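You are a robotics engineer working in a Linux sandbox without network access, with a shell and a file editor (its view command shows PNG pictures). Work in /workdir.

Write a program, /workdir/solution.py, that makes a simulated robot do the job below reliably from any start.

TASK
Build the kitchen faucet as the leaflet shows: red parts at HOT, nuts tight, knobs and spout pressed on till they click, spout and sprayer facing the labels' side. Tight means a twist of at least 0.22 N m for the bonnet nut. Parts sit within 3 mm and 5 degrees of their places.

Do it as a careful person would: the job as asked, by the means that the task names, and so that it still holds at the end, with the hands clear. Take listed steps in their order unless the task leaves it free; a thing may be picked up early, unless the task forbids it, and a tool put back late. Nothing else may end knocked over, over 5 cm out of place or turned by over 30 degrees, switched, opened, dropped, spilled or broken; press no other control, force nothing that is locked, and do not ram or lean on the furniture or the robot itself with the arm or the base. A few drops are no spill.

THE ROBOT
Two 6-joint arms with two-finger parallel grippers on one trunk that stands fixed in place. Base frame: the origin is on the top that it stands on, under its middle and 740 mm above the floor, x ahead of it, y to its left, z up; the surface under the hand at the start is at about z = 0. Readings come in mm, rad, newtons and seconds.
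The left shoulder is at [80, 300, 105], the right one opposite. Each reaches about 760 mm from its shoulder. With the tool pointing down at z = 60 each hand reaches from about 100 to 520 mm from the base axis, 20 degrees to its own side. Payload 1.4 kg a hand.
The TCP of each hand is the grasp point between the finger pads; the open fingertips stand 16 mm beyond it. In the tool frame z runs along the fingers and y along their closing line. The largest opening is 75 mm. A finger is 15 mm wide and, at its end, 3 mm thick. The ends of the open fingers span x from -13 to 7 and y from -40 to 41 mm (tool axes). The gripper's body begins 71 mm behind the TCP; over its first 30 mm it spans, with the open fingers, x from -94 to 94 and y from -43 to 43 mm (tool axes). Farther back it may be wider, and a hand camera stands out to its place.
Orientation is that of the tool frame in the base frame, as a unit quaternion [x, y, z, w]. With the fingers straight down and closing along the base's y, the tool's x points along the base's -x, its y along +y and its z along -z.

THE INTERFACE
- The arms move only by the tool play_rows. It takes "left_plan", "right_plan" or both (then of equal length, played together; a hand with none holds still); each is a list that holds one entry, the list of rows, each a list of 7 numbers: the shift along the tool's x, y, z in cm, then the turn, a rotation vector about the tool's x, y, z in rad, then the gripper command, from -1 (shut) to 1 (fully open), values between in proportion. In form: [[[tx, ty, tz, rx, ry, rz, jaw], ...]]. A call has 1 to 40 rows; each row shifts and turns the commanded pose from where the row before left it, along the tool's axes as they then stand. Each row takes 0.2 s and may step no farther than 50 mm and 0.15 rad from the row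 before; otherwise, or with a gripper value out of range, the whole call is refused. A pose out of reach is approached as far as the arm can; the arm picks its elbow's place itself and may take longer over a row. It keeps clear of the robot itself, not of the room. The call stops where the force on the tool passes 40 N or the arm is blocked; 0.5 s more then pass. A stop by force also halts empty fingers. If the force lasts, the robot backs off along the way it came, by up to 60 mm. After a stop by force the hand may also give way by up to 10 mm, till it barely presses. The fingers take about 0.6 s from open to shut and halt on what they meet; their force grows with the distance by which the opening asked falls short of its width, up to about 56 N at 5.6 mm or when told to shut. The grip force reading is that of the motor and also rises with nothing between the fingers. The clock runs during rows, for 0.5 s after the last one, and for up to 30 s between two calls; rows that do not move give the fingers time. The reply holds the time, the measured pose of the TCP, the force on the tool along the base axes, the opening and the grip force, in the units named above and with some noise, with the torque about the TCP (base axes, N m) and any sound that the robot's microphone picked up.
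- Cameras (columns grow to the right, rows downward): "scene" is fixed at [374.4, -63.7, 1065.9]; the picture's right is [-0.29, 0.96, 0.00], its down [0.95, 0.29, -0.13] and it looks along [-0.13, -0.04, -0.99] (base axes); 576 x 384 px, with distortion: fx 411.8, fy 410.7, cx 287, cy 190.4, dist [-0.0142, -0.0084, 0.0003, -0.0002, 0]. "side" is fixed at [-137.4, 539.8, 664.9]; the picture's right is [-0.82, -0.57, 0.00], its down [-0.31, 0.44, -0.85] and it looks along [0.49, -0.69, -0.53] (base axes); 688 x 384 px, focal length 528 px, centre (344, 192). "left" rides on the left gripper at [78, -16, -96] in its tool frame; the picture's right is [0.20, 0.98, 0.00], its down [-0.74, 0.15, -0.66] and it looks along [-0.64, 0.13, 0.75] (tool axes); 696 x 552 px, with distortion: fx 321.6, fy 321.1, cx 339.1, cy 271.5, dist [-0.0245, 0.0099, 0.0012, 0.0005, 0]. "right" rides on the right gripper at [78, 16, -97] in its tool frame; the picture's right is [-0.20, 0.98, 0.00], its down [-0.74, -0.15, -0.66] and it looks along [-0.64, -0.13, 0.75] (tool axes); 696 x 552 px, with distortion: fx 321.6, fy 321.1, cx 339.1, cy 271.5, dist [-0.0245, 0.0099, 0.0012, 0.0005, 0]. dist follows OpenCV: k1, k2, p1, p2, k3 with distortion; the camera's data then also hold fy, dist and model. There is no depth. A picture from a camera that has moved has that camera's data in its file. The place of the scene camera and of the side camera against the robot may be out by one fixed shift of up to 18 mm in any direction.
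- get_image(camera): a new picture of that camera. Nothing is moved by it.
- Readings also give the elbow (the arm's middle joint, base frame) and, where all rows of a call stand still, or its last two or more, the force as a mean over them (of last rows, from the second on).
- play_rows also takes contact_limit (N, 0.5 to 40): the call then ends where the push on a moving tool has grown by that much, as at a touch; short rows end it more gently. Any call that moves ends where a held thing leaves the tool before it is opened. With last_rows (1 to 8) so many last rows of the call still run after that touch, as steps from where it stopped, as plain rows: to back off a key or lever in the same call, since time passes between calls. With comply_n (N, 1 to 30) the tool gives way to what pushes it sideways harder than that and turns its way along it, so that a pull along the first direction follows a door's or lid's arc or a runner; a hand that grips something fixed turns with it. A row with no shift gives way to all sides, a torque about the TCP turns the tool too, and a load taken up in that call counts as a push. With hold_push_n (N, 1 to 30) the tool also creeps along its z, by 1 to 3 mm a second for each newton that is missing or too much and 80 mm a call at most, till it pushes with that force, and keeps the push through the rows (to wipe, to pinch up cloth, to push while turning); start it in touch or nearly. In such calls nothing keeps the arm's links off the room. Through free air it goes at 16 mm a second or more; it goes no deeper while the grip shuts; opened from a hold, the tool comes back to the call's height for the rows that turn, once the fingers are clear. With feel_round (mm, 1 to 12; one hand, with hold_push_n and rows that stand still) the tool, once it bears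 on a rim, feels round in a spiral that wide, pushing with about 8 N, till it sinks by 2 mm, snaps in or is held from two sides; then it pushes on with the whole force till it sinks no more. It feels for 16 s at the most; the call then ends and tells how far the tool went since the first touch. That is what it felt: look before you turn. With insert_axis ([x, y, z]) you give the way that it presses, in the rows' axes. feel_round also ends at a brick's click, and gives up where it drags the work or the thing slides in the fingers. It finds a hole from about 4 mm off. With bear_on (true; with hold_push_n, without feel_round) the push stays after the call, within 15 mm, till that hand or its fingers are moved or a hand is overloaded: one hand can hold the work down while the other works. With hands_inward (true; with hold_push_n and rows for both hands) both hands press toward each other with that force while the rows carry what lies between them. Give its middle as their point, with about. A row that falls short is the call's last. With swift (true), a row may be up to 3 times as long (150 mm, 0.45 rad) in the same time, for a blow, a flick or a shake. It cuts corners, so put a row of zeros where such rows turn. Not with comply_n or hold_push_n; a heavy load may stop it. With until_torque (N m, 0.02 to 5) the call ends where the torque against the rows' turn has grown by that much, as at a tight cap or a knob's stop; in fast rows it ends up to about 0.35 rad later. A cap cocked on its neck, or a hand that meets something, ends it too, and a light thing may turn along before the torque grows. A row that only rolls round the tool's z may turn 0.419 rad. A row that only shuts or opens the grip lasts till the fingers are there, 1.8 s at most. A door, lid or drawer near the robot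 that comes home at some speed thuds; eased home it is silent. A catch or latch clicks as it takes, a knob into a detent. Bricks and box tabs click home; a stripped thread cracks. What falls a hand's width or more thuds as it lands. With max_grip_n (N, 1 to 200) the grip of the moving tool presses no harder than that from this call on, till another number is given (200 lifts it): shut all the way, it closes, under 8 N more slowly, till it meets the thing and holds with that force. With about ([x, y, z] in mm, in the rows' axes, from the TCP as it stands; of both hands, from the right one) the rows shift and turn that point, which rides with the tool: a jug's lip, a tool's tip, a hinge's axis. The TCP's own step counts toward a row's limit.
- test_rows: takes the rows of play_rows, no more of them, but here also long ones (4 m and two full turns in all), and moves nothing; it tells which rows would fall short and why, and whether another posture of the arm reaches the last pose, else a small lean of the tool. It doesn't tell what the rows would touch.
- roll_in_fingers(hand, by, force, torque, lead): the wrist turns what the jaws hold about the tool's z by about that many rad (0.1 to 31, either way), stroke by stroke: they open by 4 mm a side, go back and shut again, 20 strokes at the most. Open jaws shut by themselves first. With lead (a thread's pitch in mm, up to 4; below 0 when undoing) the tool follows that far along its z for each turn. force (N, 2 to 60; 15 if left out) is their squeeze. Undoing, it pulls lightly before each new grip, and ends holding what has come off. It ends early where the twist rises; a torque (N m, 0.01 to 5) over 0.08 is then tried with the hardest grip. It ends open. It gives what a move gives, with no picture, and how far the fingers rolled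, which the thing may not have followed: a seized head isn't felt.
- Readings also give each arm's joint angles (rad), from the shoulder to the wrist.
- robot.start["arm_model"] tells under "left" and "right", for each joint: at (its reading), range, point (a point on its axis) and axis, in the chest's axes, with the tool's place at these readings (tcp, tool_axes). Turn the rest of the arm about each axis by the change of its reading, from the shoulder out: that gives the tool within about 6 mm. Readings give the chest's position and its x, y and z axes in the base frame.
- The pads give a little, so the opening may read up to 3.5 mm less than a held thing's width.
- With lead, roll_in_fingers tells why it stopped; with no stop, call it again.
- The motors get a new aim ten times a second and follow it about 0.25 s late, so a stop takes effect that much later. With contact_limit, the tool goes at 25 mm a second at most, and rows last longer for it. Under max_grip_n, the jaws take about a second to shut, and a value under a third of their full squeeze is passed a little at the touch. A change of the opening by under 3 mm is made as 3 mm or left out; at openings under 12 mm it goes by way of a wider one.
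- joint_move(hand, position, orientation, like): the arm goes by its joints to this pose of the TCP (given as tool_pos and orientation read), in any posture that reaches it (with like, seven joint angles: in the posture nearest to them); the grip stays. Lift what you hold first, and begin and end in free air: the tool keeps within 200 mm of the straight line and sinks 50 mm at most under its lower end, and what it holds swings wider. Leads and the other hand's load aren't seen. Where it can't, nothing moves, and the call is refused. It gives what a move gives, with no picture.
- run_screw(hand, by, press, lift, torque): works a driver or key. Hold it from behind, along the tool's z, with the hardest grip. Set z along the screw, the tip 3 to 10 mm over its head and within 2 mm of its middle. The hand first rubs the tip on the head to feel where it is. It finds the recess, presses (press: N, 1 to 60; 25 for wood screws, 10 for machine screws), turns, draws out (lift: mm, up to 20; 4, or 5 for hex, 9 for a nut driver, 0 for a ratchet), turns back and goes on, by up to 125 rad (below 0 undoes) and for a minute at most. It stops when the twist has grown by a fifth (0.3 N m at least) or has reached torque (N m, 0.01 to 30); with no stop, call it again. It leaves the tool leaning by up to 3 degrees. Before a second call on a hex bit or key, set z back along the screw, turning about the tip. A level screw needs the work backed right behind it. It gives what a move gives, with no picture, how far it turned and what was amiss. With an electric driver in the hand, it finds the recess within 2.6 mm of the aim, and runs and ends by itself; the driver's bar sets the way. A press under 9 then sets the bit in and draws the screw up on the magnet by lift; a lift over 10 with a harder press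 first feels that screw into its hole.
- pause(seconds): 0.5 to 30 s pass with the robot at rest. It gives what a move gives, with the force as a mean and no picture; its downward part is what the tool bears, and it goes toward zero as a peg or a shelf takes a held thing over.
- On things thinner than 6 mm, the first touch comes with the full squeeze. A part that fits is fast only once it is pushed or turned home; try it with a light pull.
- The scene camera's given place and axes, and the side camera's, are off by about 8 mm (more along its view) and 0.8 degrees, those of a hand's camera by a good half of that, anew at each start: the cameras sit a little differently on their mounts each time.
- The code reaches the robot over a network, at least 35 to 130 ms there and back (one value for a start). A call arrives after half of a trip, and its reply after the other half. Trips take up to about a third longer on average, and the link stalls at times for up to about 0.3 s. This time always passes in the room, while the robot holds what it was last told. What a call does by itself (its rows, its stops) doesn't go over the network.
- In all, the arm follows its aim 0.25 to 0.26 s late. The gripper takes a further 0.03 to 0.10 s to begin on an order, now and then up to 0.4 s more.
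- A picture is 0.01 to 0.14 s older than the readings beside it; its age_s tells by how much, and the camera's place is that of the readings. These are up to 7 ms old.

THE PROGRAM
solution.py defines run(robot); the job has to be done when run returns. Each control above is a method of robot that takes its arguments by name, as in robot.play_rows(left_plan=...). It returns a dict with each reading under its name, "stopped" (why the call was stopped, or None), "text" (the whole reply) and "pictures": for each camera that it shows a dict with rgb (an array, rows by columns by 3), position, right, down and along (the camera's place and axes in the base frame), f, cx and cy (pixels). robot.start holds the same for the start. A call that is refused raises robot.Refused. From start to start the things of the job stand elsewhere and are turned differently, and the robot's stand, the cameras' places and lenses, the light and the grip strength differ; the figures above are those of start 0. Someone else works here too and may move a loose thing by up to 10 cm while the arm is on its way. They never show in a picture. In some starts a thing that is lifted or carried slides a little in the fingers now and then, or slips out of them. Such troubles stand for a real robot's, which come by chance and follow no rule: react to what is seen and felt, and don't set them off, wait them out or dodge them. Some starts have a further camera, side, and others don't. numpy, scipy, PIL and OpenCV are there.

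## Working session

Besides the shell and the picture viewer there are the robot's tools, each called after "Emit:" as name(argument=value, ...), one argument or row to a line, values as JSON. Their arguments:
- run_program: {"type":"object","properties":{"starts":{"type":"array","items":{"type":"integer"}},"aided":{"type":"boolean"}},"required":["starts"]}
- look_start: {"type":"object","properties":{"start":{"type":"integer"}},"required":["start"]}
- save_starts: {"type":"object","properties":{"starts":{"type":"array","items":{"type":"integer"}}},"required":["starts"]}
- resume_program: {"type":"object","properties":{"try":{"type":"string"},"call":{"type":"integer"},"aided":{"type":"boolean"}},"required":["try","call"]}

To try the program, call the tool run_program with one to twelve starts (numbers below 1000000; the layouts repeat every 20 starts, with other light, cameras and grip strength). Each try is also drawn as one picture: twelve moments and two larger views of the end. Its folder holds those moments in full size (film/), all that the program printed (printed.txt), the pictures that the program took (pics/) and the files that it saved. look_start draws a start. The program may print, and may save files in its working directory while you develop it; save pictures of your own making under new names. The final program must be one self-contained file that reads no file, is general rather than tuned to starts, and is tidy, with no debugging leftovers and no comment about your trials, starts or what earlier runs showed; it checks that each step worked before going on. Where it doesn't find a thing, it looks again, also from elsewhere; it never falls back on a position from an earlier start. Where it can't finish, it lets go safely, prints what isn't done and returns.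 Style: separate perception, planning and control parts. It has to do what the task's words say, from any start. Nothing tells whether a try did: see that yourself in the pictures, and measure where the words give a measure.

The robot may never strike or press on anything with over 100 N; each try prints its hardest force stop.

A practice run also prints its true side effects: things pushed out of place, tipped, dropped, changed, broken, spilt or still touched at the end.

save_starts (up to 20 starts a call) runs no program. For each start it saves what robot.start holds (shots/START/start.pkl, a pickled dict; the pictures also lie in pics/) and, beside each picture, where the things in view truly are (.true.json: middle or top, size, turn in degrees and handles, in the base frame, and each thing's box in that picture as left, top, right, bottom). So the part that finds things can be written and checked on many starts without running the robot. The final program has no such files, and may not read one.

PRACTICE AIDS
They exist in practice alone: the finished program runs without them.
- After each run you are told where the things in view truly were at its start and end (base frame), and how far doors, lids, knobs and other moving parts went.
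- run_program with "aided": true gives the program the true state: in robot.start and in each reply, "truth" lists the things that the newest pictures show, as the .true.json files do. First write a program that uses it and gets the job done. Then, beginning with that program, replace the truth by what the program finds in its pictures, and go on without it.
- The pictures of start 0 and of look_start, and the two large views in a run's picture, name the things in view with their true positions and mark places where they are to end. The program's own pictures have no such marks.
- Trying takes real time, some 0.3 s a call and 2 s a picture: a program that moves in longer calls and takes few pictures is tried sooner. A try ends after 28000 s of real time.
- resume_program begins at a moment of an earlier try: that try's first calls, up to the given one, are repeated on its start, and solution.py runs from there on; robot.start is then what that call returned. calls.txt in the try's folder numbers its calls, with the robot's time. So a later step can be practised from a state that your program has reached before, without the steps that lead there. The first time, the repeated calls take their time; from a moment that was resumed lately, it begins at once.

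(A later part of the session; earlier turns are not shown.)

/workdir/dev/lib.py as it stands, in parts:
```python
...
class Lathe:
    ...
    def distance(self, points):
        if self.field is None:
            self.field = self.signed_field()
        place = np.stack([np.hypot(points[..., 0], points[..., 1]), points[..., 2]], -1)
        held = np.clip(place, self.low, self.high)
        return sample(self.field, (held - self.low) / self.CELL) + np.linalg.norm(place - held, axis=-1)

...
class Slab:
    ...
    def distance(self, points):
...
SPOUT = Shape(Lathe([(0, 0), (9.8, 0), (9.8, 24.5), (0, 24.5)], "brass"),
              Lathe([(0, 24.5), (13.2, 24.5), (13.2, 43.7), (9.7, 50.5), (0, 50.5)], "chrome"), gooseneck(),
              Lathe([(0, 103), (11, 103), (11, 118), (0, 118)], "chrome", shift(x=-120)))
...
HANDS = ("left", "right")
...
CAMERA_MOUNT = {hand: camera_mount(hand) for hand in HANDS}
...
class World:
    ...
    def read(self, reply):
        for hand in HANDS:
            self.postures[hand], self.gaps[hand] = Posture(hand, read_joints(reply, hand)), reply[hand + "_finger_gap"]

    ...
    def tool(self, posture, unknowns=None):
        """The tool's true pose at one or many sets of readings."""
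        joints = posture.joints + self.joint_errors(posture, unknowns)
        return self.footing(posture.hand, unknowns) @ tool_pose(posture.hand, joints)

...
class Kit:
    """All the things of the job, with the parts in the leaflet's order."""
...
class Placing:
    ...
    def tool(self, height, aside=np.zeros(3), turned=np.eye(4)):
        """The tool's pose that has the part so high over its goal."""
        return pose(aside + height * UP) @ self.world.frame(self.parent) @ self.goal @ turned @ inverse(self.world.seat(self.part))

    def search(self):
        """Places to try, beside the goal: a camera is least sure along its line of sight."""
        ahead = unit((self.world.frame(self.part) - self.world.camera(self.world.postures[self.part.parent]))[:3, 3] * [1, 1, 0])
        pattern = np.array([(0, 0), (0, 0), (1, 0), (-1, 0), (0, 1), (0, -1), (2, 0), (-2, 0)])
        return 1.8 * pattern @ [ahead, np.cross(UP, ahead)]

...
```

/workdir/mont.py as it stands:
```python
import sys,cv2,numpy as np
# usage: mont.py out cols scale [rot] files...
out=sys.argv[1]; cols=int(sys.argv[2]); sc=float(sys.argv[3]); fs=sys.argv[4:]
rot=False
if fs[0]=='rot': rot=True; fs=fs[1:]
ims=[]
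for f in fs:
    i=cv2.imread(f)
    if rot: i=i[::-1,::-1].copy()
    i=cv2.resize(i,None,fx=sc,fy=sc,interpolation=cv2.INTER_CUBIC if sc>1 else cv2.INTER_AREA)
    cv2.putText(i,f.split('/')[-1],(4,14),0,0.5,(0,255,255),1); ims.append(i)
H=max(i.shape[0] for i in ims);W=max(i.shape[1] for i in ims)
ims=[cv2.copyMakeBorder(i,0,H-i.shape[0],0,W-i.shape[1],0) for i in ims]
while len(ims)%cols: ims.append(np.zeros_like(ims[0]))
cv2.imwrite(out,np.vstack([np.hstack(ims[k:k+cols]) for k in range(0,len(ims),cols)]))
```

```bash
cd /workdir && cat > tmp/c1.py <<'E'
import sys;sys.path[:0]=['/workdir/dev']
from lib import *
K=Kit()
G=K.spout.grips
print(len(G.each))
rows=[]
for g in G.each:
    d=[SPOUT.distance((g.tool@CAMERA_MOUNT[h])[None,:3,3],200)[0] for h in HANDS]
    rows.append((min(g.cost),g.cost,d,g.tool))
for c,cc,d,T in sorted(rows,key=lambda r:r[0])[:70]:
    print(np.round(cc,2),np.round(d),np.round(T[:3,3],0),np.round(T[:3,2],2),np.round(T[:3,0],2))
E
OMP_NUM_THREADS=1 python3 tmp/c1.py
```

```text
273
[0.1 0.1] [39. 39.] [ -2.   0. 136.] [ 0.17  0.   -0.98] [-0.98  0.   -0.17]
[0.1 0.1] [113. 113.] [ -2.  -0. 136.] [-0.17  0.   -0.98] [ 0.98 -0.   -0.17]
[0.16 0.16] [109. 109.] [ -2.   0. 135.] [ 0.  0. -1.] [ 1. -0.  0.]
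[0.16 0.16] [30. 30.] [ -3.   0. 136.] [ 0.34  0.   -0.94] [-0.94  0.   -0.34]
[0.16 0.16] [116. 116.] [ -1.  -0. 136.] [-0.34  0.   -0.94] [ 0.94 -0.   -0.34]
[0.21 0.21] [117. 117.] [ -8.  -0. 151.] [-0.17  0.   -0.98] [ 0.98 -0.   -0.17]
[0.27 0.27] [114. 114.] [ -8.   0. 150.] [ 0.  0. -1.] [ 1. -0.  0.]
[0.27 0.27] [44. 44.] [ -9.   0. 151.] [ 0.34  0.   -0.94] [-0.94  0.   -0.34]
[0.27 0.27] [117. 117.] [ -7.  -0. 151.] [-0.34  0.   -0.94] [ 0.94 -0.   -0.34]
[0.31 0.31] [117. 117.] [-17.  -0. 163.] [-0.17  0.   -0.98] [ 0.98 -0.   -0.17]
[0.33 0.33] [21. 21.] [ -3.   0. 136.] [ 0.5   0.   -0.87] [-0.87  0.   -0.5 ]
[0.33 0.33] [117. 117.] [ -1.  -0. 136.] [-0.5   0.   -0.87] [ 0.87 -0.   -0.5 ]
[0.43 0.43] [34. 34.] [ -9.   0. 151.] [ 0.5   0.   -0.87] [-0.87  0.   -0.5 ]
[0.46 0.46] [54. 54.] [ -8.   0. 151.] [ 0.17  0.   -0.98] [-0.98  0.   -0.17]
[1.76 0.51] [57. 64.] [ -8.  -0. 150.] [ 0.09  0.15 -0.98] [-0.95  0.3  -0.04]
[0.51 0.51] [116. 116.] [ -8.  -0. 150.] [-0.15  0.09 -0.98] [ 0.98 -0.11 -0.16]
[0.51 0.51] [116. 116.] [ -8.   0. 150.] [-0.15 -0.09 -0.98] [ 0.98  0.11 -0.16]
[0.51 1.76] [64. 57.] [ -8.   0. 150.] [ 0.09 -0.15 -0.98] [-0.95 -0.3  -0.04]
[0.61 0.61] [117. 117.] [-17.  -0. 162.] [-0.15  0.09 -0.98] [ 0.99 -0.06 -0.16]
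[0.61 0.61] [117. 117.] [-17.   0. 162.] [-0.15 -0.09 -0.98] [ 0.99  0.06 -0.16]
[0.62 0.62] [117. 117.] [-17.  -0. 163.] [-0.34  0.   -0.94] [ 0.94 -0.   -0.34]
[0.66 0.66] [48. 48.] [ -2.   0. 135.] [ 0.  0. -1.] [-1.  0.  0.]
[1.67 0.67] [59. 66.] [-18.  -0. 162.] [ 0.3   0.17 -0.94] [-0.92  0.31 -0.23]
[0.67 2.42] [85. 88.] [-17.  -1. 162.] [-0.17  0.3  -0.94] [-0.95  0.19  0.23]
[0.67 2.67] [91. 92.] [-17.  -0. 162.] [-0.3   0.17 -0.94] [-0.95  0.09  0.31]
[0.67 0.92] [116. 116.] [-17.  -0. 162.] [-0.3   0.17 -0.94] [ 0.95 -0.09 -0.31]
[2.67 0.67] [92. 91.] [-17.   0. 162.] [-0.3  -0.17 -0.94] [-0.95 -0.09  0.31]
[0.92 0.67] [116. 116.] [-17.   0. 162.] [-0.3  -0.17 -0.94] [ 0.95  0.09 -0.31]
[2.42 0.67] [88. 85.] [-17.   1. 162.] [-0.17 -0.3  -0.94] [-0.95 -0.19  0.23]
[0.67 1.67] [66. 59.] [-18.   0. 162.] [ 0.3  -0.17 -0.94] [-0.92 -0.31 -0.23]
[0.72 1.72] [85. 86.] [-30.  -0. 172.] [ 0.09  0.15 -0.98] [-0.99  0.1  -0.07]
[0.72 1.97] [89. 90.] [-30.  -0. 172.] [ 0.    0.17 -0.98] [-1.    0.1   0.02]
[0.72 1.47] [93. 94.] [-30.  -0. 172.] [-0.09  0.15 -0.98] [-0.99  0.07  0.1 ]
[1.72 0.72] [115. 115.] [-30.  -0. 172.] [-0.15  0.09 -0.98] [ 0.99 -0.03 -0.15]
[0.72 1.72] [115. 115.] [-30.   0. 172.] [-0.15 -0.09 -0.98] [ 0.99  0.03 -0.15]
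[1.47 0.72] [94. 93.] [-30.   0. 172.] [-0.09 -0.15 -0.98] [-0.99 -0.07  0.1 ]
[1.97 0.72] [90. 89.] [-30.   0. 172.] [-0.   -0.17 -0.98] [-1.   -0.1   0.02]
[1.72 0.72] [86. 85.] [-30.   0. 172.] [ 0.09 -0.15 -0.98] [-0.99 -0.1  -0.07]
[0.77 2.02] [80. 84.] [-30.  -1. 172.] [ 0.17  0.3  -0.94] [-0.97  0.23 -0.1 ]
[0.77 2.02] [89. 91.] [-30.  -1. 172.] [ 0.    0.34 -0.94] [-0.98  0.18  0.07]
[0.77 2.27] [96. 98.] [-30.  -1. 172.] [-0.17  0.3  -0.94] [-0.97  0.1   0.21]
[0.77 1.27] [115. 114.] [-30.  -1. 172.] [-0.17  0.3  -0.94] [ 0.97 -0.1  -0.21]
[2.27 0.77] [98. 96.] [-30.   1. 172.] [-0.17 -0.3  -0.94] [-0.97 -0.1   0.21]
[1.27 0.77] [114. 115.] [-30.   1. 172.] [-0.17 -0.3  -0.94] [ 0.97  0.1  -0.21]
[2.02 0.77] [91. 89.] [-30.   1. 172.] [-0.   -0.34 -0.94] [-0.98 -0.18  0.07]
[2.02 0.77] [84. 80.] [-30.   1. 172.] [ 0.17 -0.3  -0.94] [-0.97 -0.23 -0.1 ]
[0.82 2.07] [96. 97.] [-45.  -0. 178.] [ 0.09  0.15 -0.98] [-1.    0.05 -0.08]
[0.82 2.07] [ 99. 100.] [-44.  -0. 178.] [ 0.    0.17 -0.98] [-1.    0.05  0.01]
[0.82 2.32] [102. 103.] [-44.  -0. 178.] [-0.09  0.15 -0.98] [-1.    0.03  0.09]
[2.32 0.82] [103. 102.] [-44.   0. 178.] [-0.09 -0.15 -0.98] [-1.   -0.03  0.09]
[2.07 0.82] [100.  99.] [-44.   0. 178.] [-0.   -0.17 -0.98] [-1.   -0.05  0.01]
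[2.07 0.82] [97. 96.] [-45.   0. 178.] [ 0.09 -0.15 -0.98] [-1.   -0.05 -0.08]
[0.87 0.87] [59. 59.] [-18.   0. 163.] [ 0.34  0.   -0.94] [-0.94  0.   -0.34]
[0.88 1.88] [87. 88.] [-45.  -0. 178.] [ 0.3   0.17 -0.94] [-0.95  0.11 -0.28]
[0.88 2.63] [92. 94.] [-45.  -1. 178.] [ 0.17  0.3  -0.94] [-0.98  0.13 -0.14]
[0.88 1.88] [ 99. 100.] [-44.  -1. 178.] [ 0.    0.34 -0.94] [-1.    0.09  0.03]
[0.88 1.63] [105. 106.] [-44.  -1. 178.] [-0.17  0.3  -0.94] [-0.98  0.02  0.19]
[1.63 0.88] [106. 105.] [-44.   1. 178.] [-0.17 -0.3  -0.94] [-0.98 -0.02  0.19]
[1.88 0.88] [100.  99.] [-44.   1. 178.] [-0.   -0.34 -0.94] [-1.   -0.09  0.03]
[2.63 0.88] [94. 92.] [-45.   1. 178.] [ 0.17 -0.3  -0.94] [-0.98 -0.13 -0.14]
[1.88 0.88] [88. 87.] [-45.   0. 178.] [ 0.3  -0.17 -0.94] [-0.95 -0.11 -0.28]
[0.93 2.43] [105. 105.] [-60.  -0. 180.] [ 0.09  0.15 -0.98] [-1.    0.01 -0.09]
[0.93 2.43] [108. 108.] [-60.  -0. 180.] [ 0.    0.17 -0.98] [-1.  0. -0.]
[2.43 0.93] [108. 108.] [-60.   0. 180.] [-0.   -0.17 -0.98] [-1. -0.  0.]
[2.43 0.93] [105. 105.] [-60.   0. 180.] [ 0.09 -0.15 -0.98] [-1.   -0.01 -0.09]
[0.97 0.97] [73. 73.] [-31.   0. 173.] [ 0.34  0.   -0.94] [-0.94  0.   -0.34]
[0.98 1.73] [117. 117.] [ -7.  -0. 149.] [-0.43  0.25 -0.87] [ 0.86 -0.16 -0.48]
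[1.73 0.98] [117. 117.] [ -7.   0. 149.] [-0.43 -0.25 -0.87] [ 0.86  0.16 -0.48]
[0.98 2.23] [98. 99.] [-61.  -0. 180.] [ 0.3   0.17 -0.94] [-0.96  0.05 -0.29]
[0.98 1.98] [102. 103.] [-60.  -1. 180.] [ 0.17  0.3  -0.94] [-0.99  0.05 -0.16]
```

```bash
cd /workdir && cat > tmp/c2.py <<'E'
import glob,re,collections
T=collections.defaultdict(lambda:[0,0,[]])
for f in sorted(glob.glob('runs/0[34]*/log.txt')):
    run=f.split('/')[1]
    if int(run[:3])<33: continue
    L=open(f).read().split('\n');cur=None
    if any('DROP' in l for l in L): continue
    for l in L:
        m=re.search(r'reached spout (left|right) cost \S+ pitch \S+ head \S+ lean (\S+) \[(\S+) (\S+) (\S+)\] goal (\S+)',l)
        if m:
            cur=(m[2],round(float(m[3])),round(float(m[5])),'turn' if m[6]!='None' else stage);T[cur][0]+=1
        elif 'STEP' in l or 'STAGE' in l:
            cur=None;stage='press' if 'press' in l else 'seat'
        elif '!!' in l and cur:
            T[cur][1]+=1;T[cur][2].append(run+l.split(':')[-1][10:30]);cur=None
for k,v in sorted(T.items(),key=lambda kv:-kv[1][0]): print(k,v)
E
python3 tmp/c2.py
```

```text
('30', -3, 136, 'seat') [17, 5, ['040_start414 is not where it was', '040_start414 is not where it was', '040_start419 has left the finger', '047_start655 is not where it was', '047_start655 is not where it was']]
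('20', -3, 136, 'press') [14, 0, []]
('30', -3, 136, 'turn') [13, 0, []]
('21', -31, 171, 'seat') [11, 2, ['047_start654thing left the tool;', '047_start655 does not go into it']]
('30', -3, 136, 'press') [8, 0, []]
('29', -7, 150, 'seat') [7, 0, []]
('-50', -35, 173, 'seat') [4, 1, ['038_start414 is not where it was']]
('14', -18, 162, 'seat') [3, 2, ["038_start414 can't be set down a", "038_start415 can't be set down a"]]
('26', -61, 180, 'turn') [2, 0, []]
('38', -9, 150, 'turn') [2, 0, []]
('30', -1, 136, 'seat') [2, 0, []]
('20', -3, 136, 'seat') [1, 1, ['038_start419 does not go into it']]
('52', -89, 176, 'seat') [1, 0, []]
('24', -45, 177, 'turn') [1, 0, []]
('29', -7, 150, 'turn') [1, 0, []]
('21', -31, 171, 'turn') [1, 0, []]
('100', 0, 93, 'seat') [1, 0, []]
('20', -3, 136, 'turn') [1, 0, []]
```

```bash
cd /workdir && grep -n -B14 -A3 "is not where it was" runs/047_start655/log.txt | cut -c1-220; grep -n -B8 -A1 "spout is not where it was" runs/040_start414/log.txt | cut -c1-220
```

```text
424-[569 1012s]   >> stopped in row 3 (right hand): the force on the tool changed by as much as was asked; the commanded pose now lies on the row's line, as far along as the tool got
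425-[570 1013s]   >> stopped in row 2 (right hand): the force on the tool changed by as much as was asked; the commanded pose now lies on the row's line, as far along as the tool got
426-[570 1013s]   felt [-3.0 -3.1 26.2] [0.8 -0.9 -0.1] F [-1.2, -0.8, -1.1]
427-[571 1013s]    see r spout 0.49/0.5 2.6mm 0.9d; spout 0.38/0.6 10.1mm 4.8d; spout 0.40/0.6 12.4mm 8.1d; red knob 0.82/0.7 1.1mm 0.1d; blue knob 0.41/0.1 0.0mm 0.0d; deck plate 0.29/0.2 0.0mm 0.0d; spout ring 0.31/0.4
428-[571 1013s]   RIM spout [-4.1 -0.6 23.3] -> [-3.9 -0.5 22.8]
429-[574 1018s]   settled x2 [0.1 0.6 0.6] [0.1 -0.1 0.0]
430-[575 1018s]    see r spout 0.49/0.6 0.2mm 0.2d; spout 0.34/0.6 13.3mm 3.3d; spout 0.30/0.6 21.2mm 6.8d; red knob 0.84/0.5 0.2mm 0.0d; blue knob 0.46/0.1 0.2mm 0.0d; deck plate 0.30/0.2 0.0mm 0.0d; spout ring 0.33/0.3
431-[578 1024s]   settled x3 [1.1 0.5 -0.2] [0.1 0.1 0.0]
432-[579 1026s]   felt [1.9 0.8 -1.1] [-0.2 -0.2 0.1] F [1.1, 1.3, 0.3]
433-[580 1026s]    see r spout 0.39/0.5 3.0mm 1.3d; spout 0.36/0.4 14.2mm 4.0d; spout 0.41/0.4 1.4mm 0.5d; spout 0.35/0.3 0.0mm 0.0d; spout 0.37/0.5 0.0mm 0.0d; spout 0.38/0.4 0.0mm 0.0d; spout 0.34/0.4 0.0mm 0.0d; spout
434-[580 1026s]   entered spout [4.1 -0.3 -3.2] -> [0.0 -0.0 -3.2]
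435-[580 1026s]   down spout [325.0 -93.3 55.5] tilt 0 is 1 pitch 26
436-[581 1029s]   bear 0 moved [0.3 0.2 -0.1] [-0.0 -0.0 0.0] F [0.5, 0.0, -1.0] T [-0.01, -0.09, 0.01]
437-[584 1031s]    see r red knob 0.83/0.5 0.2mm 0.0d; blue knob 0.74/1.0 0.4mm 0.1d; spout 0.39/0.5 0.2mm 0.2d; spout 0.40/0.5 1.2mm 0.5d
438:[584 1031s] !! seat spout: the spout is not where it was
439-[585 1033s]   bear 0 moved [-0.5 0.2 -0.0] [0.0 -0.0 0.1] F [1.0, -0.8, -1.2] T [-0.01, 0.0, 0.03]
440-[586 1034s]   bear 0 moved [-0.0 -0.1 -0.0] [0.0 -0.0 -0.0] F [-0.1, 0.2, -0.9] T [0.02, -0.01, 0.0]
441-[588 1036s]   route r [40]
--
460-[640 1189s]    see r spout 0.53/0.5 1.7mm 1.0d; spout 0.50/0.6 5.8mm 2.2d; spout 0.47/0.5 1.1mm 0.6d; red knob 0.86/0.5 0.8mm 0.1d; blue knob 0.50/0.1 0.0mm 0.0d; bonnet nut 0.42/0.3 0.0mm 0.0d
461-[640 1189s]   drawn True holder [0.0 0.0 -0.0 0.0 -0.0 0.0] [-1.5, -1.6, -2.9]
462-[640 1189s]   route r [11]
463-[642 1191s]    see r spout 0.52/0.6 0.1mm 0.1d; spout 0.52/0.6 0.1mm 0.1d; spout 0.52/0.6 0.1mm 0.1d; red knob 0.91/0.4 1.0mm 0.1d; blue knob 0.39/0.5 0.0mm 0.0d
464-[645 1193s]    see r spout 0.56/0.5 0.1mm 0.0d; spout 0.56/0.5 0.1mm 0.0d; red knob 0.86/0.5 0.4mm 0.0d; blue knob 0.37/0.1 0.0mm 0.0d; deck plate 0.28/0.2 0.0mm 0.0d; spout ring 0.43/0.3 0.0mm 0.0d
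465-[646 1196s]   settled x1 [-0.2 -0.0 -0.8] [-0.2 0.4 -0.1]
466-[647 1196s]    see r spout 0.53/0.6 0.1mm 0.1d; spout 0.52/0.6 0.0mm 0.0d; spout 0.52/0.6 0.0mm 0.0d; red knob 0.86/0.5 0.5mm 0.1d; blue knob 0.00/0.0 0.0mm 0.0d; deck plate 0.28/0.2 0.0mm 0.0d; spout ring 0.41/0.3 0
467-[650 1203s]   settled x3 [-0.4 -0.4 0.3] [-0.1 -0.1 0.3]
468-[651 1205s]   felt [-0.5 0.2 2.1] [0.2 -0.2 -0.1] F [1.6, 1.2, 0.4]
469-[652 1205s]    see r spout 0.55/0.4 0.5mm 0.2d; spout 0.56/0.4 0.5mm 0.3d; spout 0.56/0.4 0.5mm 0.3d; red knob 0.62/0.9 0.4mm 0.1d; spout ring 0.21/0.3 0.0mm 0.0d
470-[652 1205s]   entered spout [0.2 0.7 0.2] -> [0.1 0.5 0.3]
471-[652 1205s]   down spout [325.0 -93.5 55.5] tilt 0 is 0 pitch 29
472-[653 1207s]   bear 0 moved [-0.2 0.2 0.0] [0.0 -0.0 0.1] F [-0.3, 0.1, -0.7] T [-0.03, -0.07, -0.03]
473-[656 1209s]    see r red knob 0.85/0.5 0.5mm 0.1d; blue knob 0.75/1.0 0.2mm 0.1d; spout 0.37/0.5 0.4mm 0.3d; spout 0.36/0.5 0.6mm 0.2d
474:[656 1209s] !! seat spout: the spout is not where it was
475-[657 1210s]   bear 0 moved [0.1 0.0 -0.0] [0.0 0.0 -0.0] F [-0.2, 0.5, 0.1] T [-0.02, -0.02, -0.01]
476-[658 1211s]   bear 0 moved [0.0 -0.1 -0.0] [0.0 0.0 -0.0] F [-0.2, -0.6, -1.4] T [0.01, -0.05, 0.0]
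477-[660 1213s]   route r [34]
49-[95 176s]    see r spout 0.59/0.5 0.6mm 0.3d; spout 0.61/0.6 1.7mm 0.4d; spout 0.59/0.5 0.1mm 0.4d
50-[96 179s]   settled x1 [0.0 0.0 -0.0] [0.0 0.1 -0.0]
51-[97 180s]   felt [0.3 -0.1 2.1] [-0.0 -0.1 -0.0] F [-0.1, -0.1, 1.7]
52-[98 180s]    see r spout 0.65/0.5 0.5mm 0.2d; spout 0.66/0.5 0.7mm 0.2d
53-[98 180s]   entered spout [0.9 -0.2 -0.4] -> [0.1 -0.0 -0.3]
54-[98 180s]   down spout [412.7 -364.1 6.6] tilt 0 is 0 pitch 29
55-[99 182s]   bear 0 moved [-0.0 0.8 -0.0] [-0.1 0.0 0.1] F [0.0, -0.2, 1.3] T [0.03, 0.0, 0.03]
56-[102 184s]    see r spout 0.39/0.5 0.9mm 0.2d; spout 0.41/0.5 0.7mm 0.4d
57:[102 184s] !! again spout: the spout is not where it was
58-[103 185s]   bear 0 moved [0.4 -0.3 0.0] [-0.1 -0.0 0.0] F [1.4, -0.2, -0.4] T [0.02, 0.0, -0.03]
--
84-[164 322s]   settled x2 [-0.1 0.4 -0.4] [-0.2 0.2 0.0]
85-[165 322s]    see r spout 0.62/0.5 0.7mm 0.4d; spout 0.63/0.5 0.2mm 0.3d
86-[166 324s]   felt [0.0 0.5 2.1] [-0.0 -0.0 -0.2] F [1.3, 0.2, 2.4]
87-[167 324s]    see r spout 0.66/0.5 0.3mm 0.1d; spout 0.68/0.5 0.3mm 0.1d
88-[167 324s]   entered spout [0.6 0.4 -0.2] -> [0.1 0.1 -0.2]
89-[167 324s]   down spout [412.5 -364.4 6.2] tilt 0 is 0 pitch 30
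90-[168 325s]   bear 0 moved [-0.4 0.2 0.0] [-0.1 0.1 0.1] F [0.0, 0.6, 0.6] T [0.02, 0.0, 0.01]
91-[171 328s]    see r spout 0.39/0.6 1.4mm 0.4d; spout 0.16/0.6 11.8mm 1.4d
92:[171 328s] !! again spout: the spout is not where it was
93-[172 329s]   bear 0 moved [-0.1 -0.1 0.1] [0.1 0.1 -0.1] F [-1.3, 1.1, 1.7] T [0.0, 0.0, 0.01]
```

```bash
cd /workdir && ls runs/047_start655/o06[45]*.jpg runs/047_start655/o08*.jpg; python3 mont.py tmp/a.png 2 0.8 runs/047_start655/o0652.jpg runs/047_start655/o0656.jpg $(ls runs/047_start655/o08*.jpg | head -2); grep -A14 "STEP 14" runs/047_start655/log.txt | cut -c1-200
```

```text
runs/047_start655/o0640.jpg
runs/047_start655/o0642.jpg
runs/047_start655/o0645.jpg
runs/047_start655/o0647.jpg
runs/047_start655/o0652.jpg
runs/047_start655/o0656.jpg
runs/047_start655/o0803.jpg
runs/047_start655/o0815.jpg
runs/047_start655/o0819.jpg
runs/047_start655/o0823.jpg
runs/047_start655/o0830.jpg
runs/047_start655/o0832.jpg
runs/047_start655/o0835.jpg
runs/047_start655/o0838.jpg
runs/047_start655/o0840.jpg
runs/047_start655/o0844.jpg
runs/047_start655/o0847.jpg
runs/047_start655/o0850.jpg
runs/047_start655/o0859.jpg
[797 1497s] STEP 14 press spout
[797 1497s]   route r [28]
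[799 1498s]    see r spout 0.28/0.3 0.8mm 0.4d; spout 0.41/0.3 3.1mm 1.8d
[799 1498s]   route r [39]
[803 1502s]    see r red knob 0.83/0.7 0.9mm 0.1d; blue knob 0.77/1.0 0.3mm 0.1d; spout ring 0.43/0.2 0.0mm 0.0d; spout 0.59/0.5 1.3mm 1.0d; spout 0.35/0.5 2.3mm 1.4d
[804 1504s]   settled x1 [-0.1 0.1 -1.9] [-0.3 0.2 0.1]
[805 1506s]   felt [-0.9 0.3 0.9] [0.2 -0.3 0.3] F [0.6, 1.8, 2.1]
[805 1506s]  reached spout right cost 0.5 pitch 21 head 0 lean 20 [-2.6 0.0 136.3] goal None miss [-0.9 0.3 0.9]
[806 1507s]   gap 18.4 50.1
[807 1508s]   bear 6 moved [-0.5 0.2 -0.5] [-0.1 0.3 0.1] F [-0.8, -1.5, 3.9] T [0.0, -0.09, 0.0]
[808 1509s]   bear 13 moved [-0.2 0.2 -0.8] [0.0 0.2 0.0] F [0.1, 0.0, 11.9] T [-0.01, -0.03, 0.01]
[809 1510s]   >> heard: snap
[809 1510s]   bear 19 moved [3.5 0.2 -1.4] [0.1 -0.4 -0.3] F [1.7, 0.7, 18.5] T [-0.17, 0.19, -0.05]
[810 1512s]   bear 0 moved [0.6 0.6 1.3] [0.1 -0.5 0.1] F [0.5, -0.9, 0.4] T [-0.03, 0.02, -0.01]
[811 1513s]   bear 0 moved [0.1 0.1 -0.1] [0.0 -0.0 -0.0] F [-0.5, -0.8, 0.0] T [-0.08, 0.05, 0.05]
```

View /workdir/tmp/a.png

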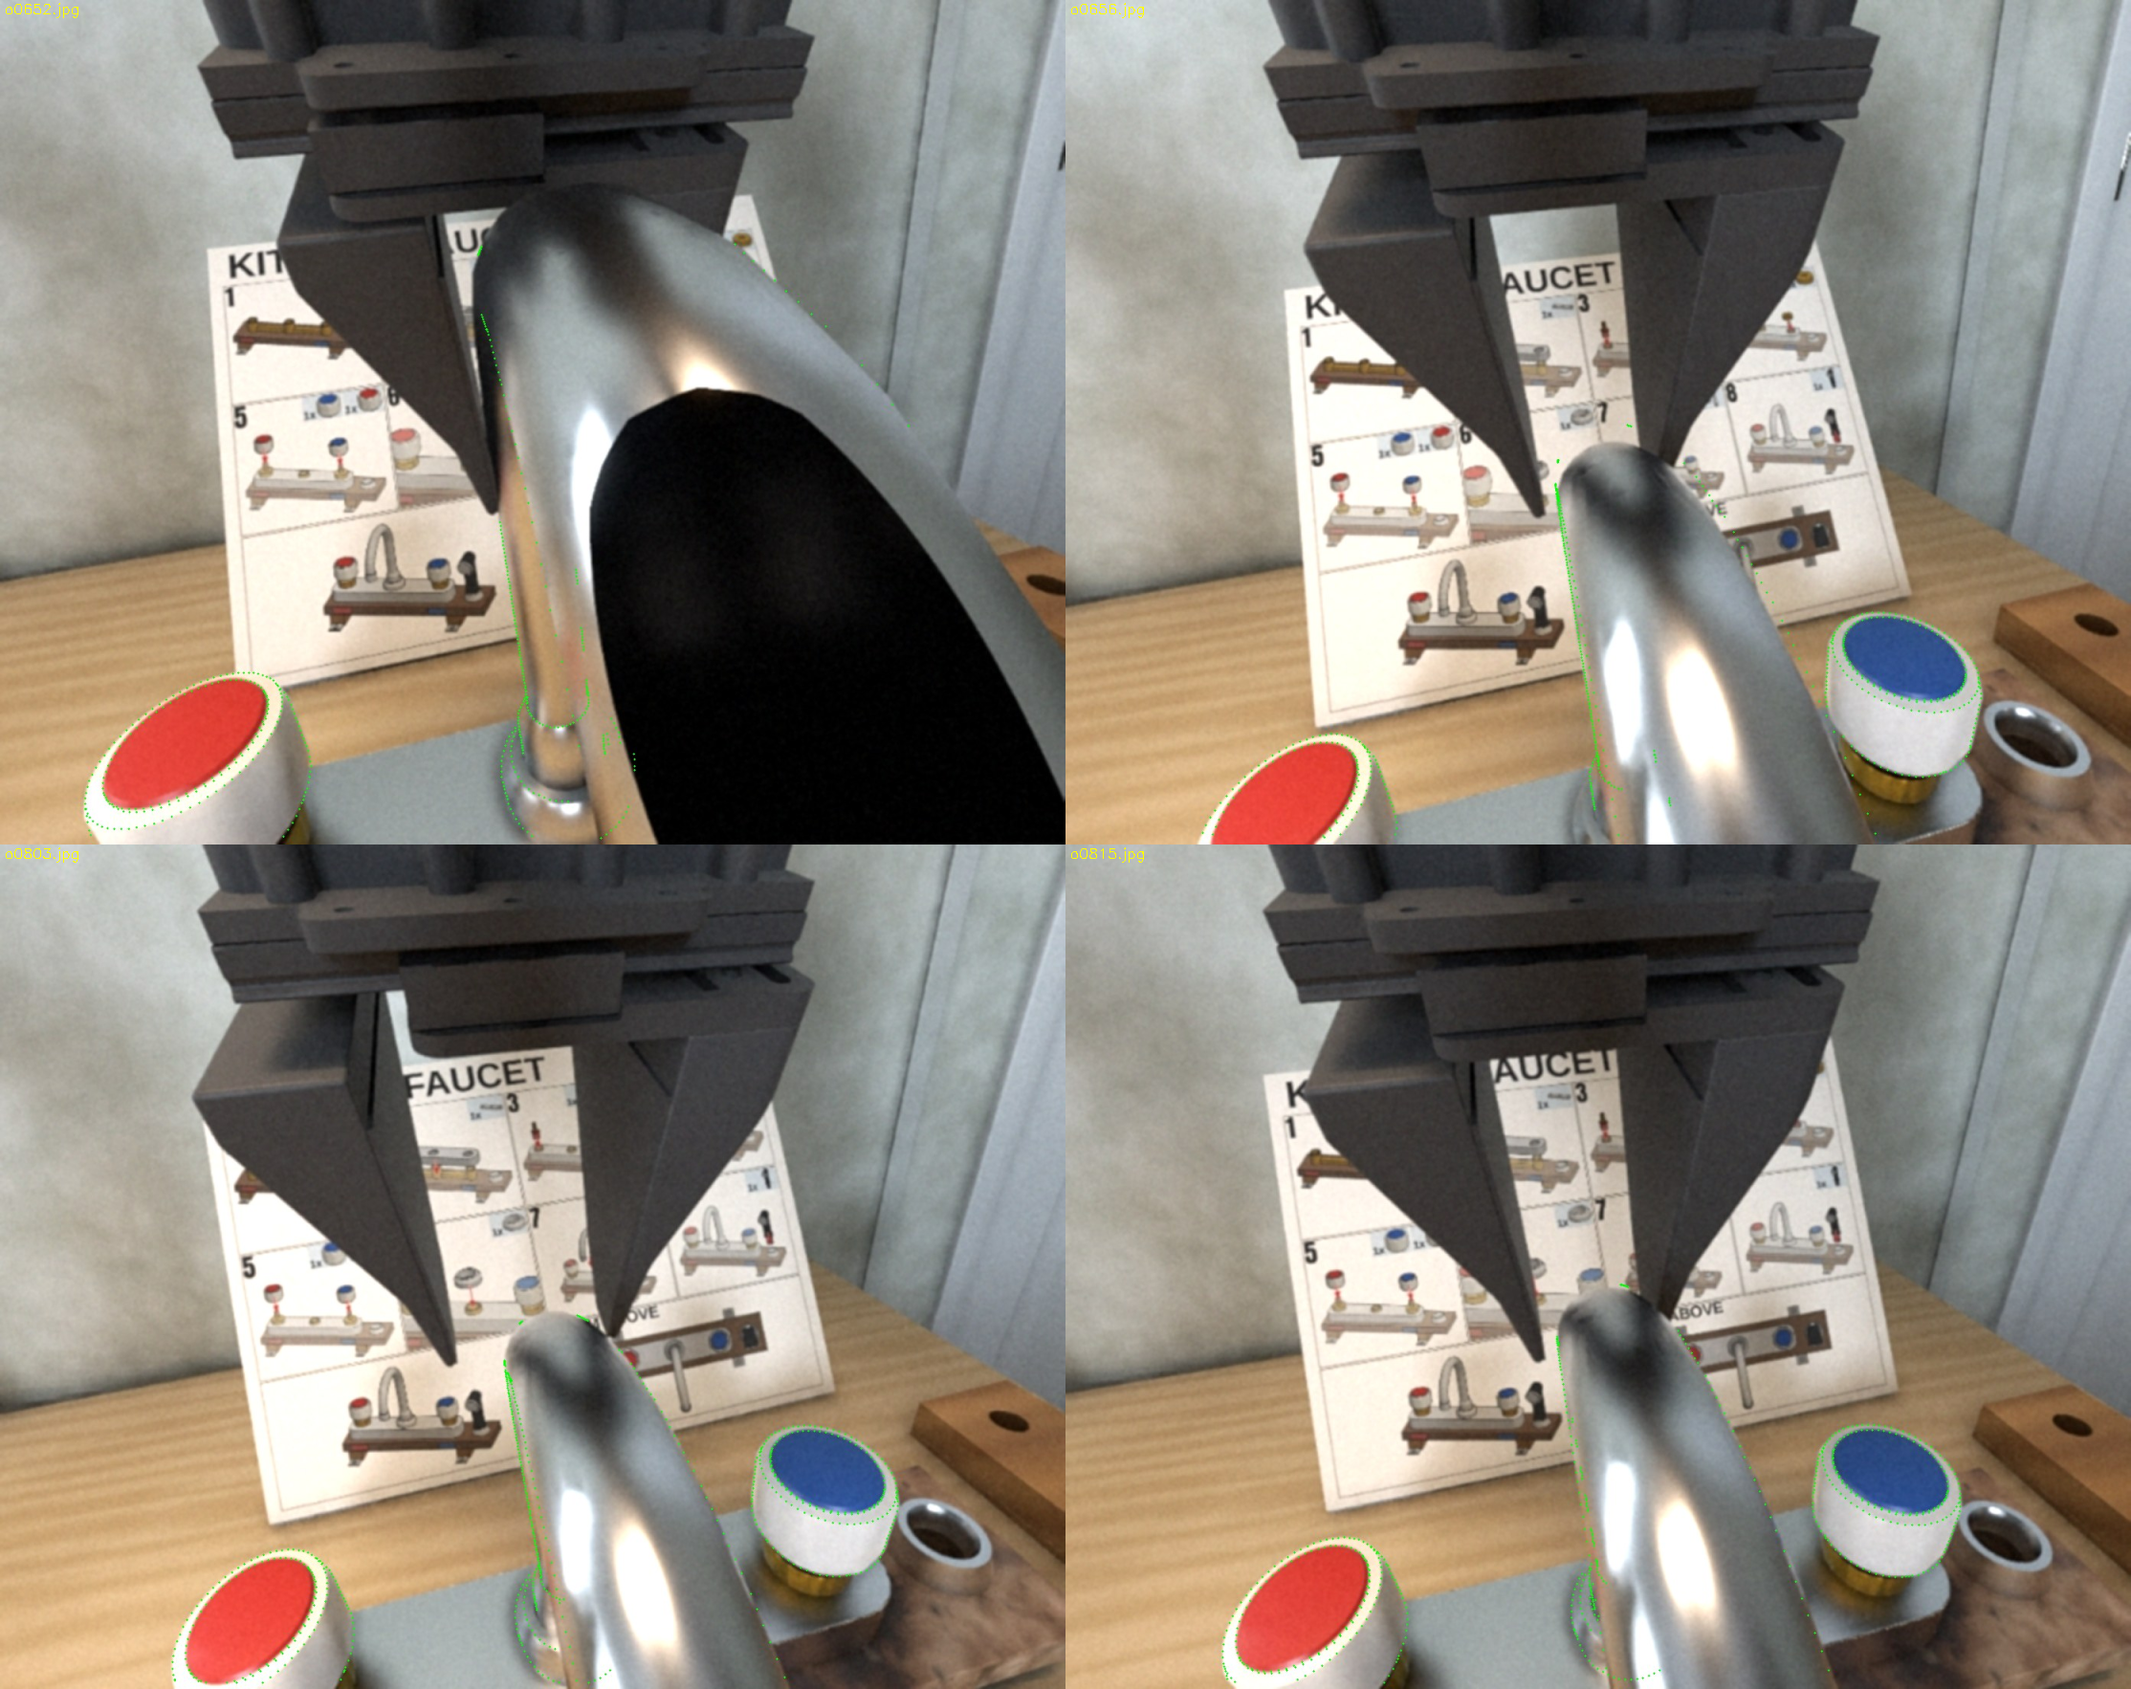

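```bash
cd /workdir && cat dev/fallen.py | head -50; grep -n -A12 "    def distance" src/15_solids.py | tail -20; cat dev/ed.py
```

```text
"""offline bench on the dropped-part states"""
import sys,os
sys.path.insert(0,'/workdir/dev')
from hx import *
TRUTH={
215:"deck plate [455, -106, 31] tilt 153 | red cartridge [180, -183, 10] tilt 90 | blue cartridge [180, -142, 10] tilt 90 | spout ring [256, -286, 8] tilt 0 | side sprayer [362, -320, 16] tilt 91 | bonnet nut [236, -120, 6] tilt 180 | red knob [417, 127, 23] tilt 90 | bonnet nut [228, 80, 6] tilt 0 | blue knob [88, 17, 23] tilt 90 | spout [410, -255, 38] tilt 99",
216:"red cartridge [455, 105, 10] tilt 90 | blue cartridge [464, -85, 10] tilt 90 | red knob [293, 227, 19] tilt 0 | blue knob [353, 137, 19] tilt 180 | spout [528, 57, 79] tilt 145",
217:"deck plate [241, -58, 13] tilt 0 | red cartridge [436, -156, 27] tilt 0 | blue cartridge [370, 111, 10] tilt 90 | spout ring [107, -65, 8] tilt 0 | side sprayer [243, -305, 16] tilt 91 | bonnet nut [141, 70, 6] tilt 0 | red knob [364, 167, 19] tilt 180 | bonnet nut [272, 138, 6] tilt 180 | blue knob [372, 218, 19] tilt 180 | spout [310, -159, 56] tilt 104",
218:"red cartridge [190, 45, 10] tilt 90 | blue cartridge [477, 206, 10] tilt 90 | side sprayer [424, -296, 16] tilt 91 | red knob [337, 207, 19] tilt 180 | blue knob [463, 141, 19] tilt 180 | spout [482, -133, 24] tilt 70",
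202:"deck plate [206, -88, 13] tilt 0 | red cartridge [263, -181, 10] tilt 90 | blue cartridge [267, 63, 10] tilt 90 | spout ring [351, -323, 46] tilt 155 | side sprayer [305, -286, 38] tilt 105 | bonnet nut [88, 4, 6] tilt 0 | red knob [312, 151, 23] tilt 90 | bonnet nut [302, 58, 6] tilt 0 | blue knob [562, 154, 23] tilt 90 | spout [428, -238, 89] tilt 29"}
import re
def truth(s): return [(m[1].strip(),np.array(eval(m[2]),float),int(m[3])) for m in re.finditer(r'([a-z ]+) (\[.*?\]) tilt (\d+)',TRUTH[s])]
def rebuild(B):
    """a Builder of the current code with the old one's knowledge"""
    kit=Kit();W=B.world;old=[B.kit.body,B.kit.holder]+B.kit.parts;new=[kit.body,kit.holder]+kit.parts;m=dict(zip(old,new))
    for o,n in m.items():
        n.anchor=o.anchor;n.parent=m.get(o.parent,o.parent)
        if hasattr(o,'seat'): n.seat=o.seat
    W.things=[m[t] for t in W.things]
    W.belief.slots={(m[k] if k in m else (m[k[0]],k[1]) if k[0] in m else k):v for k,v in W.belief.slots.items()}
    N=Builder.__new__(Builder);N.__dict__=dict(B.__dict__);N.kit=kit;N.finder=Finder(W,kit);N.planner=Planner(W)
    N.holder_failed=False;N.origins={m[t]:f for t,f in getattr(B,'origins',{}).items()}
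    if hasattr(B.finder,'doubted'): N.finder.doubted={m[t] for t in B.finder.doubted};N.finder.last={m[t]:f for t,f in B.finder.last.items()}
    N.seated={m[t] for t in B.seated};N.depths={m[t]:d for t,d in B.depths.items()}
    N.faced={m[t] for t in getattr(B,'faced',())}
    return N
def case(s,k=0):
    d=glob.glob(f'/workdir/runs/0*_start{s}/views.pkl')[-1][:-9]
    n,_,B=pickle.load(open(d+'ck00.pkl','rb'));V=pickle.load(open(d+'views.pkl','rb'))[0][k]
    for v in V: v.rgb=v.rgb.astype(np.float32)
    return rebuild(B),V
def report(B,s):
    W=B.world;out=[]
    for t in B.kit.parts:
        tr=[x for x in truth(s) if x[0]==t.name]
        if t not in W.things: out.append(f'{t.name}: MISSING'+('' if tr else '?'));continue
        F=W.frame(t);c=carry(F,t.shape.middle)
        if tr:
            _,p,a=min(tr,key=lambda x:np.linalg.norm(x[1]-c));out.append(f'{t.name}: {np.linalg.norm(p-c):.0f}mm tilt {tilt(F)/DEG:.0f}/{a}')
        else: out.append(f'{t.name}: {np.round(c)} tilt {tilt(F)/DEG:.0f}')
    return ' | '.join(out)
142-    def core(self, spacing):
143-        return stacked(along(a, b, spacing) for a, b in zip(self.line, self.line[1:]))
144-
145-    def skin(self, spacing):
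146-        middles, directions = self.core(spacing)
147-        across = unit(np.cross(directions, [0.3, 1.0, 0.1]))
--
180:    def distance(self, points, limit=20.0, colour=None):
181-        """The signed distance of each point, or the limit where it is farther."""
182-        out = np.full(points.shape[:-1], float(limit))
183-        near = np.all((points > self.box[0] - limit) & (points < self.box[1] + limit), axis=-1)
184-        if near.any():
185-            out[near] = np.min([s.distance(carry(inward, points[near])) for s, inward in zip(self.solids, self.inward)
186-                                if colour in (None, s.colour)] + [out[near]], 0)
187-        return out
188-
189-    def hides(self, points, eye, margin=-0.2):
190-        """Whether the shape stands between each point and the eye."""
191-        sight = eye - points
192-        steps = np.minimum(self.STEPS[:, None], np.linalg.norm(sight, axis=1))
def sub(f,a,b,n=1):
    f='/workdir/src/'+f if not f.startswith(('/','dev','src','tmp')) else f
    s=open(f).read();assert s.count(a)>=1,(f,a);assert n==0 or s.count(a)==1,('many',f,a);open(f,'w').write(s.replace(a,b))
```

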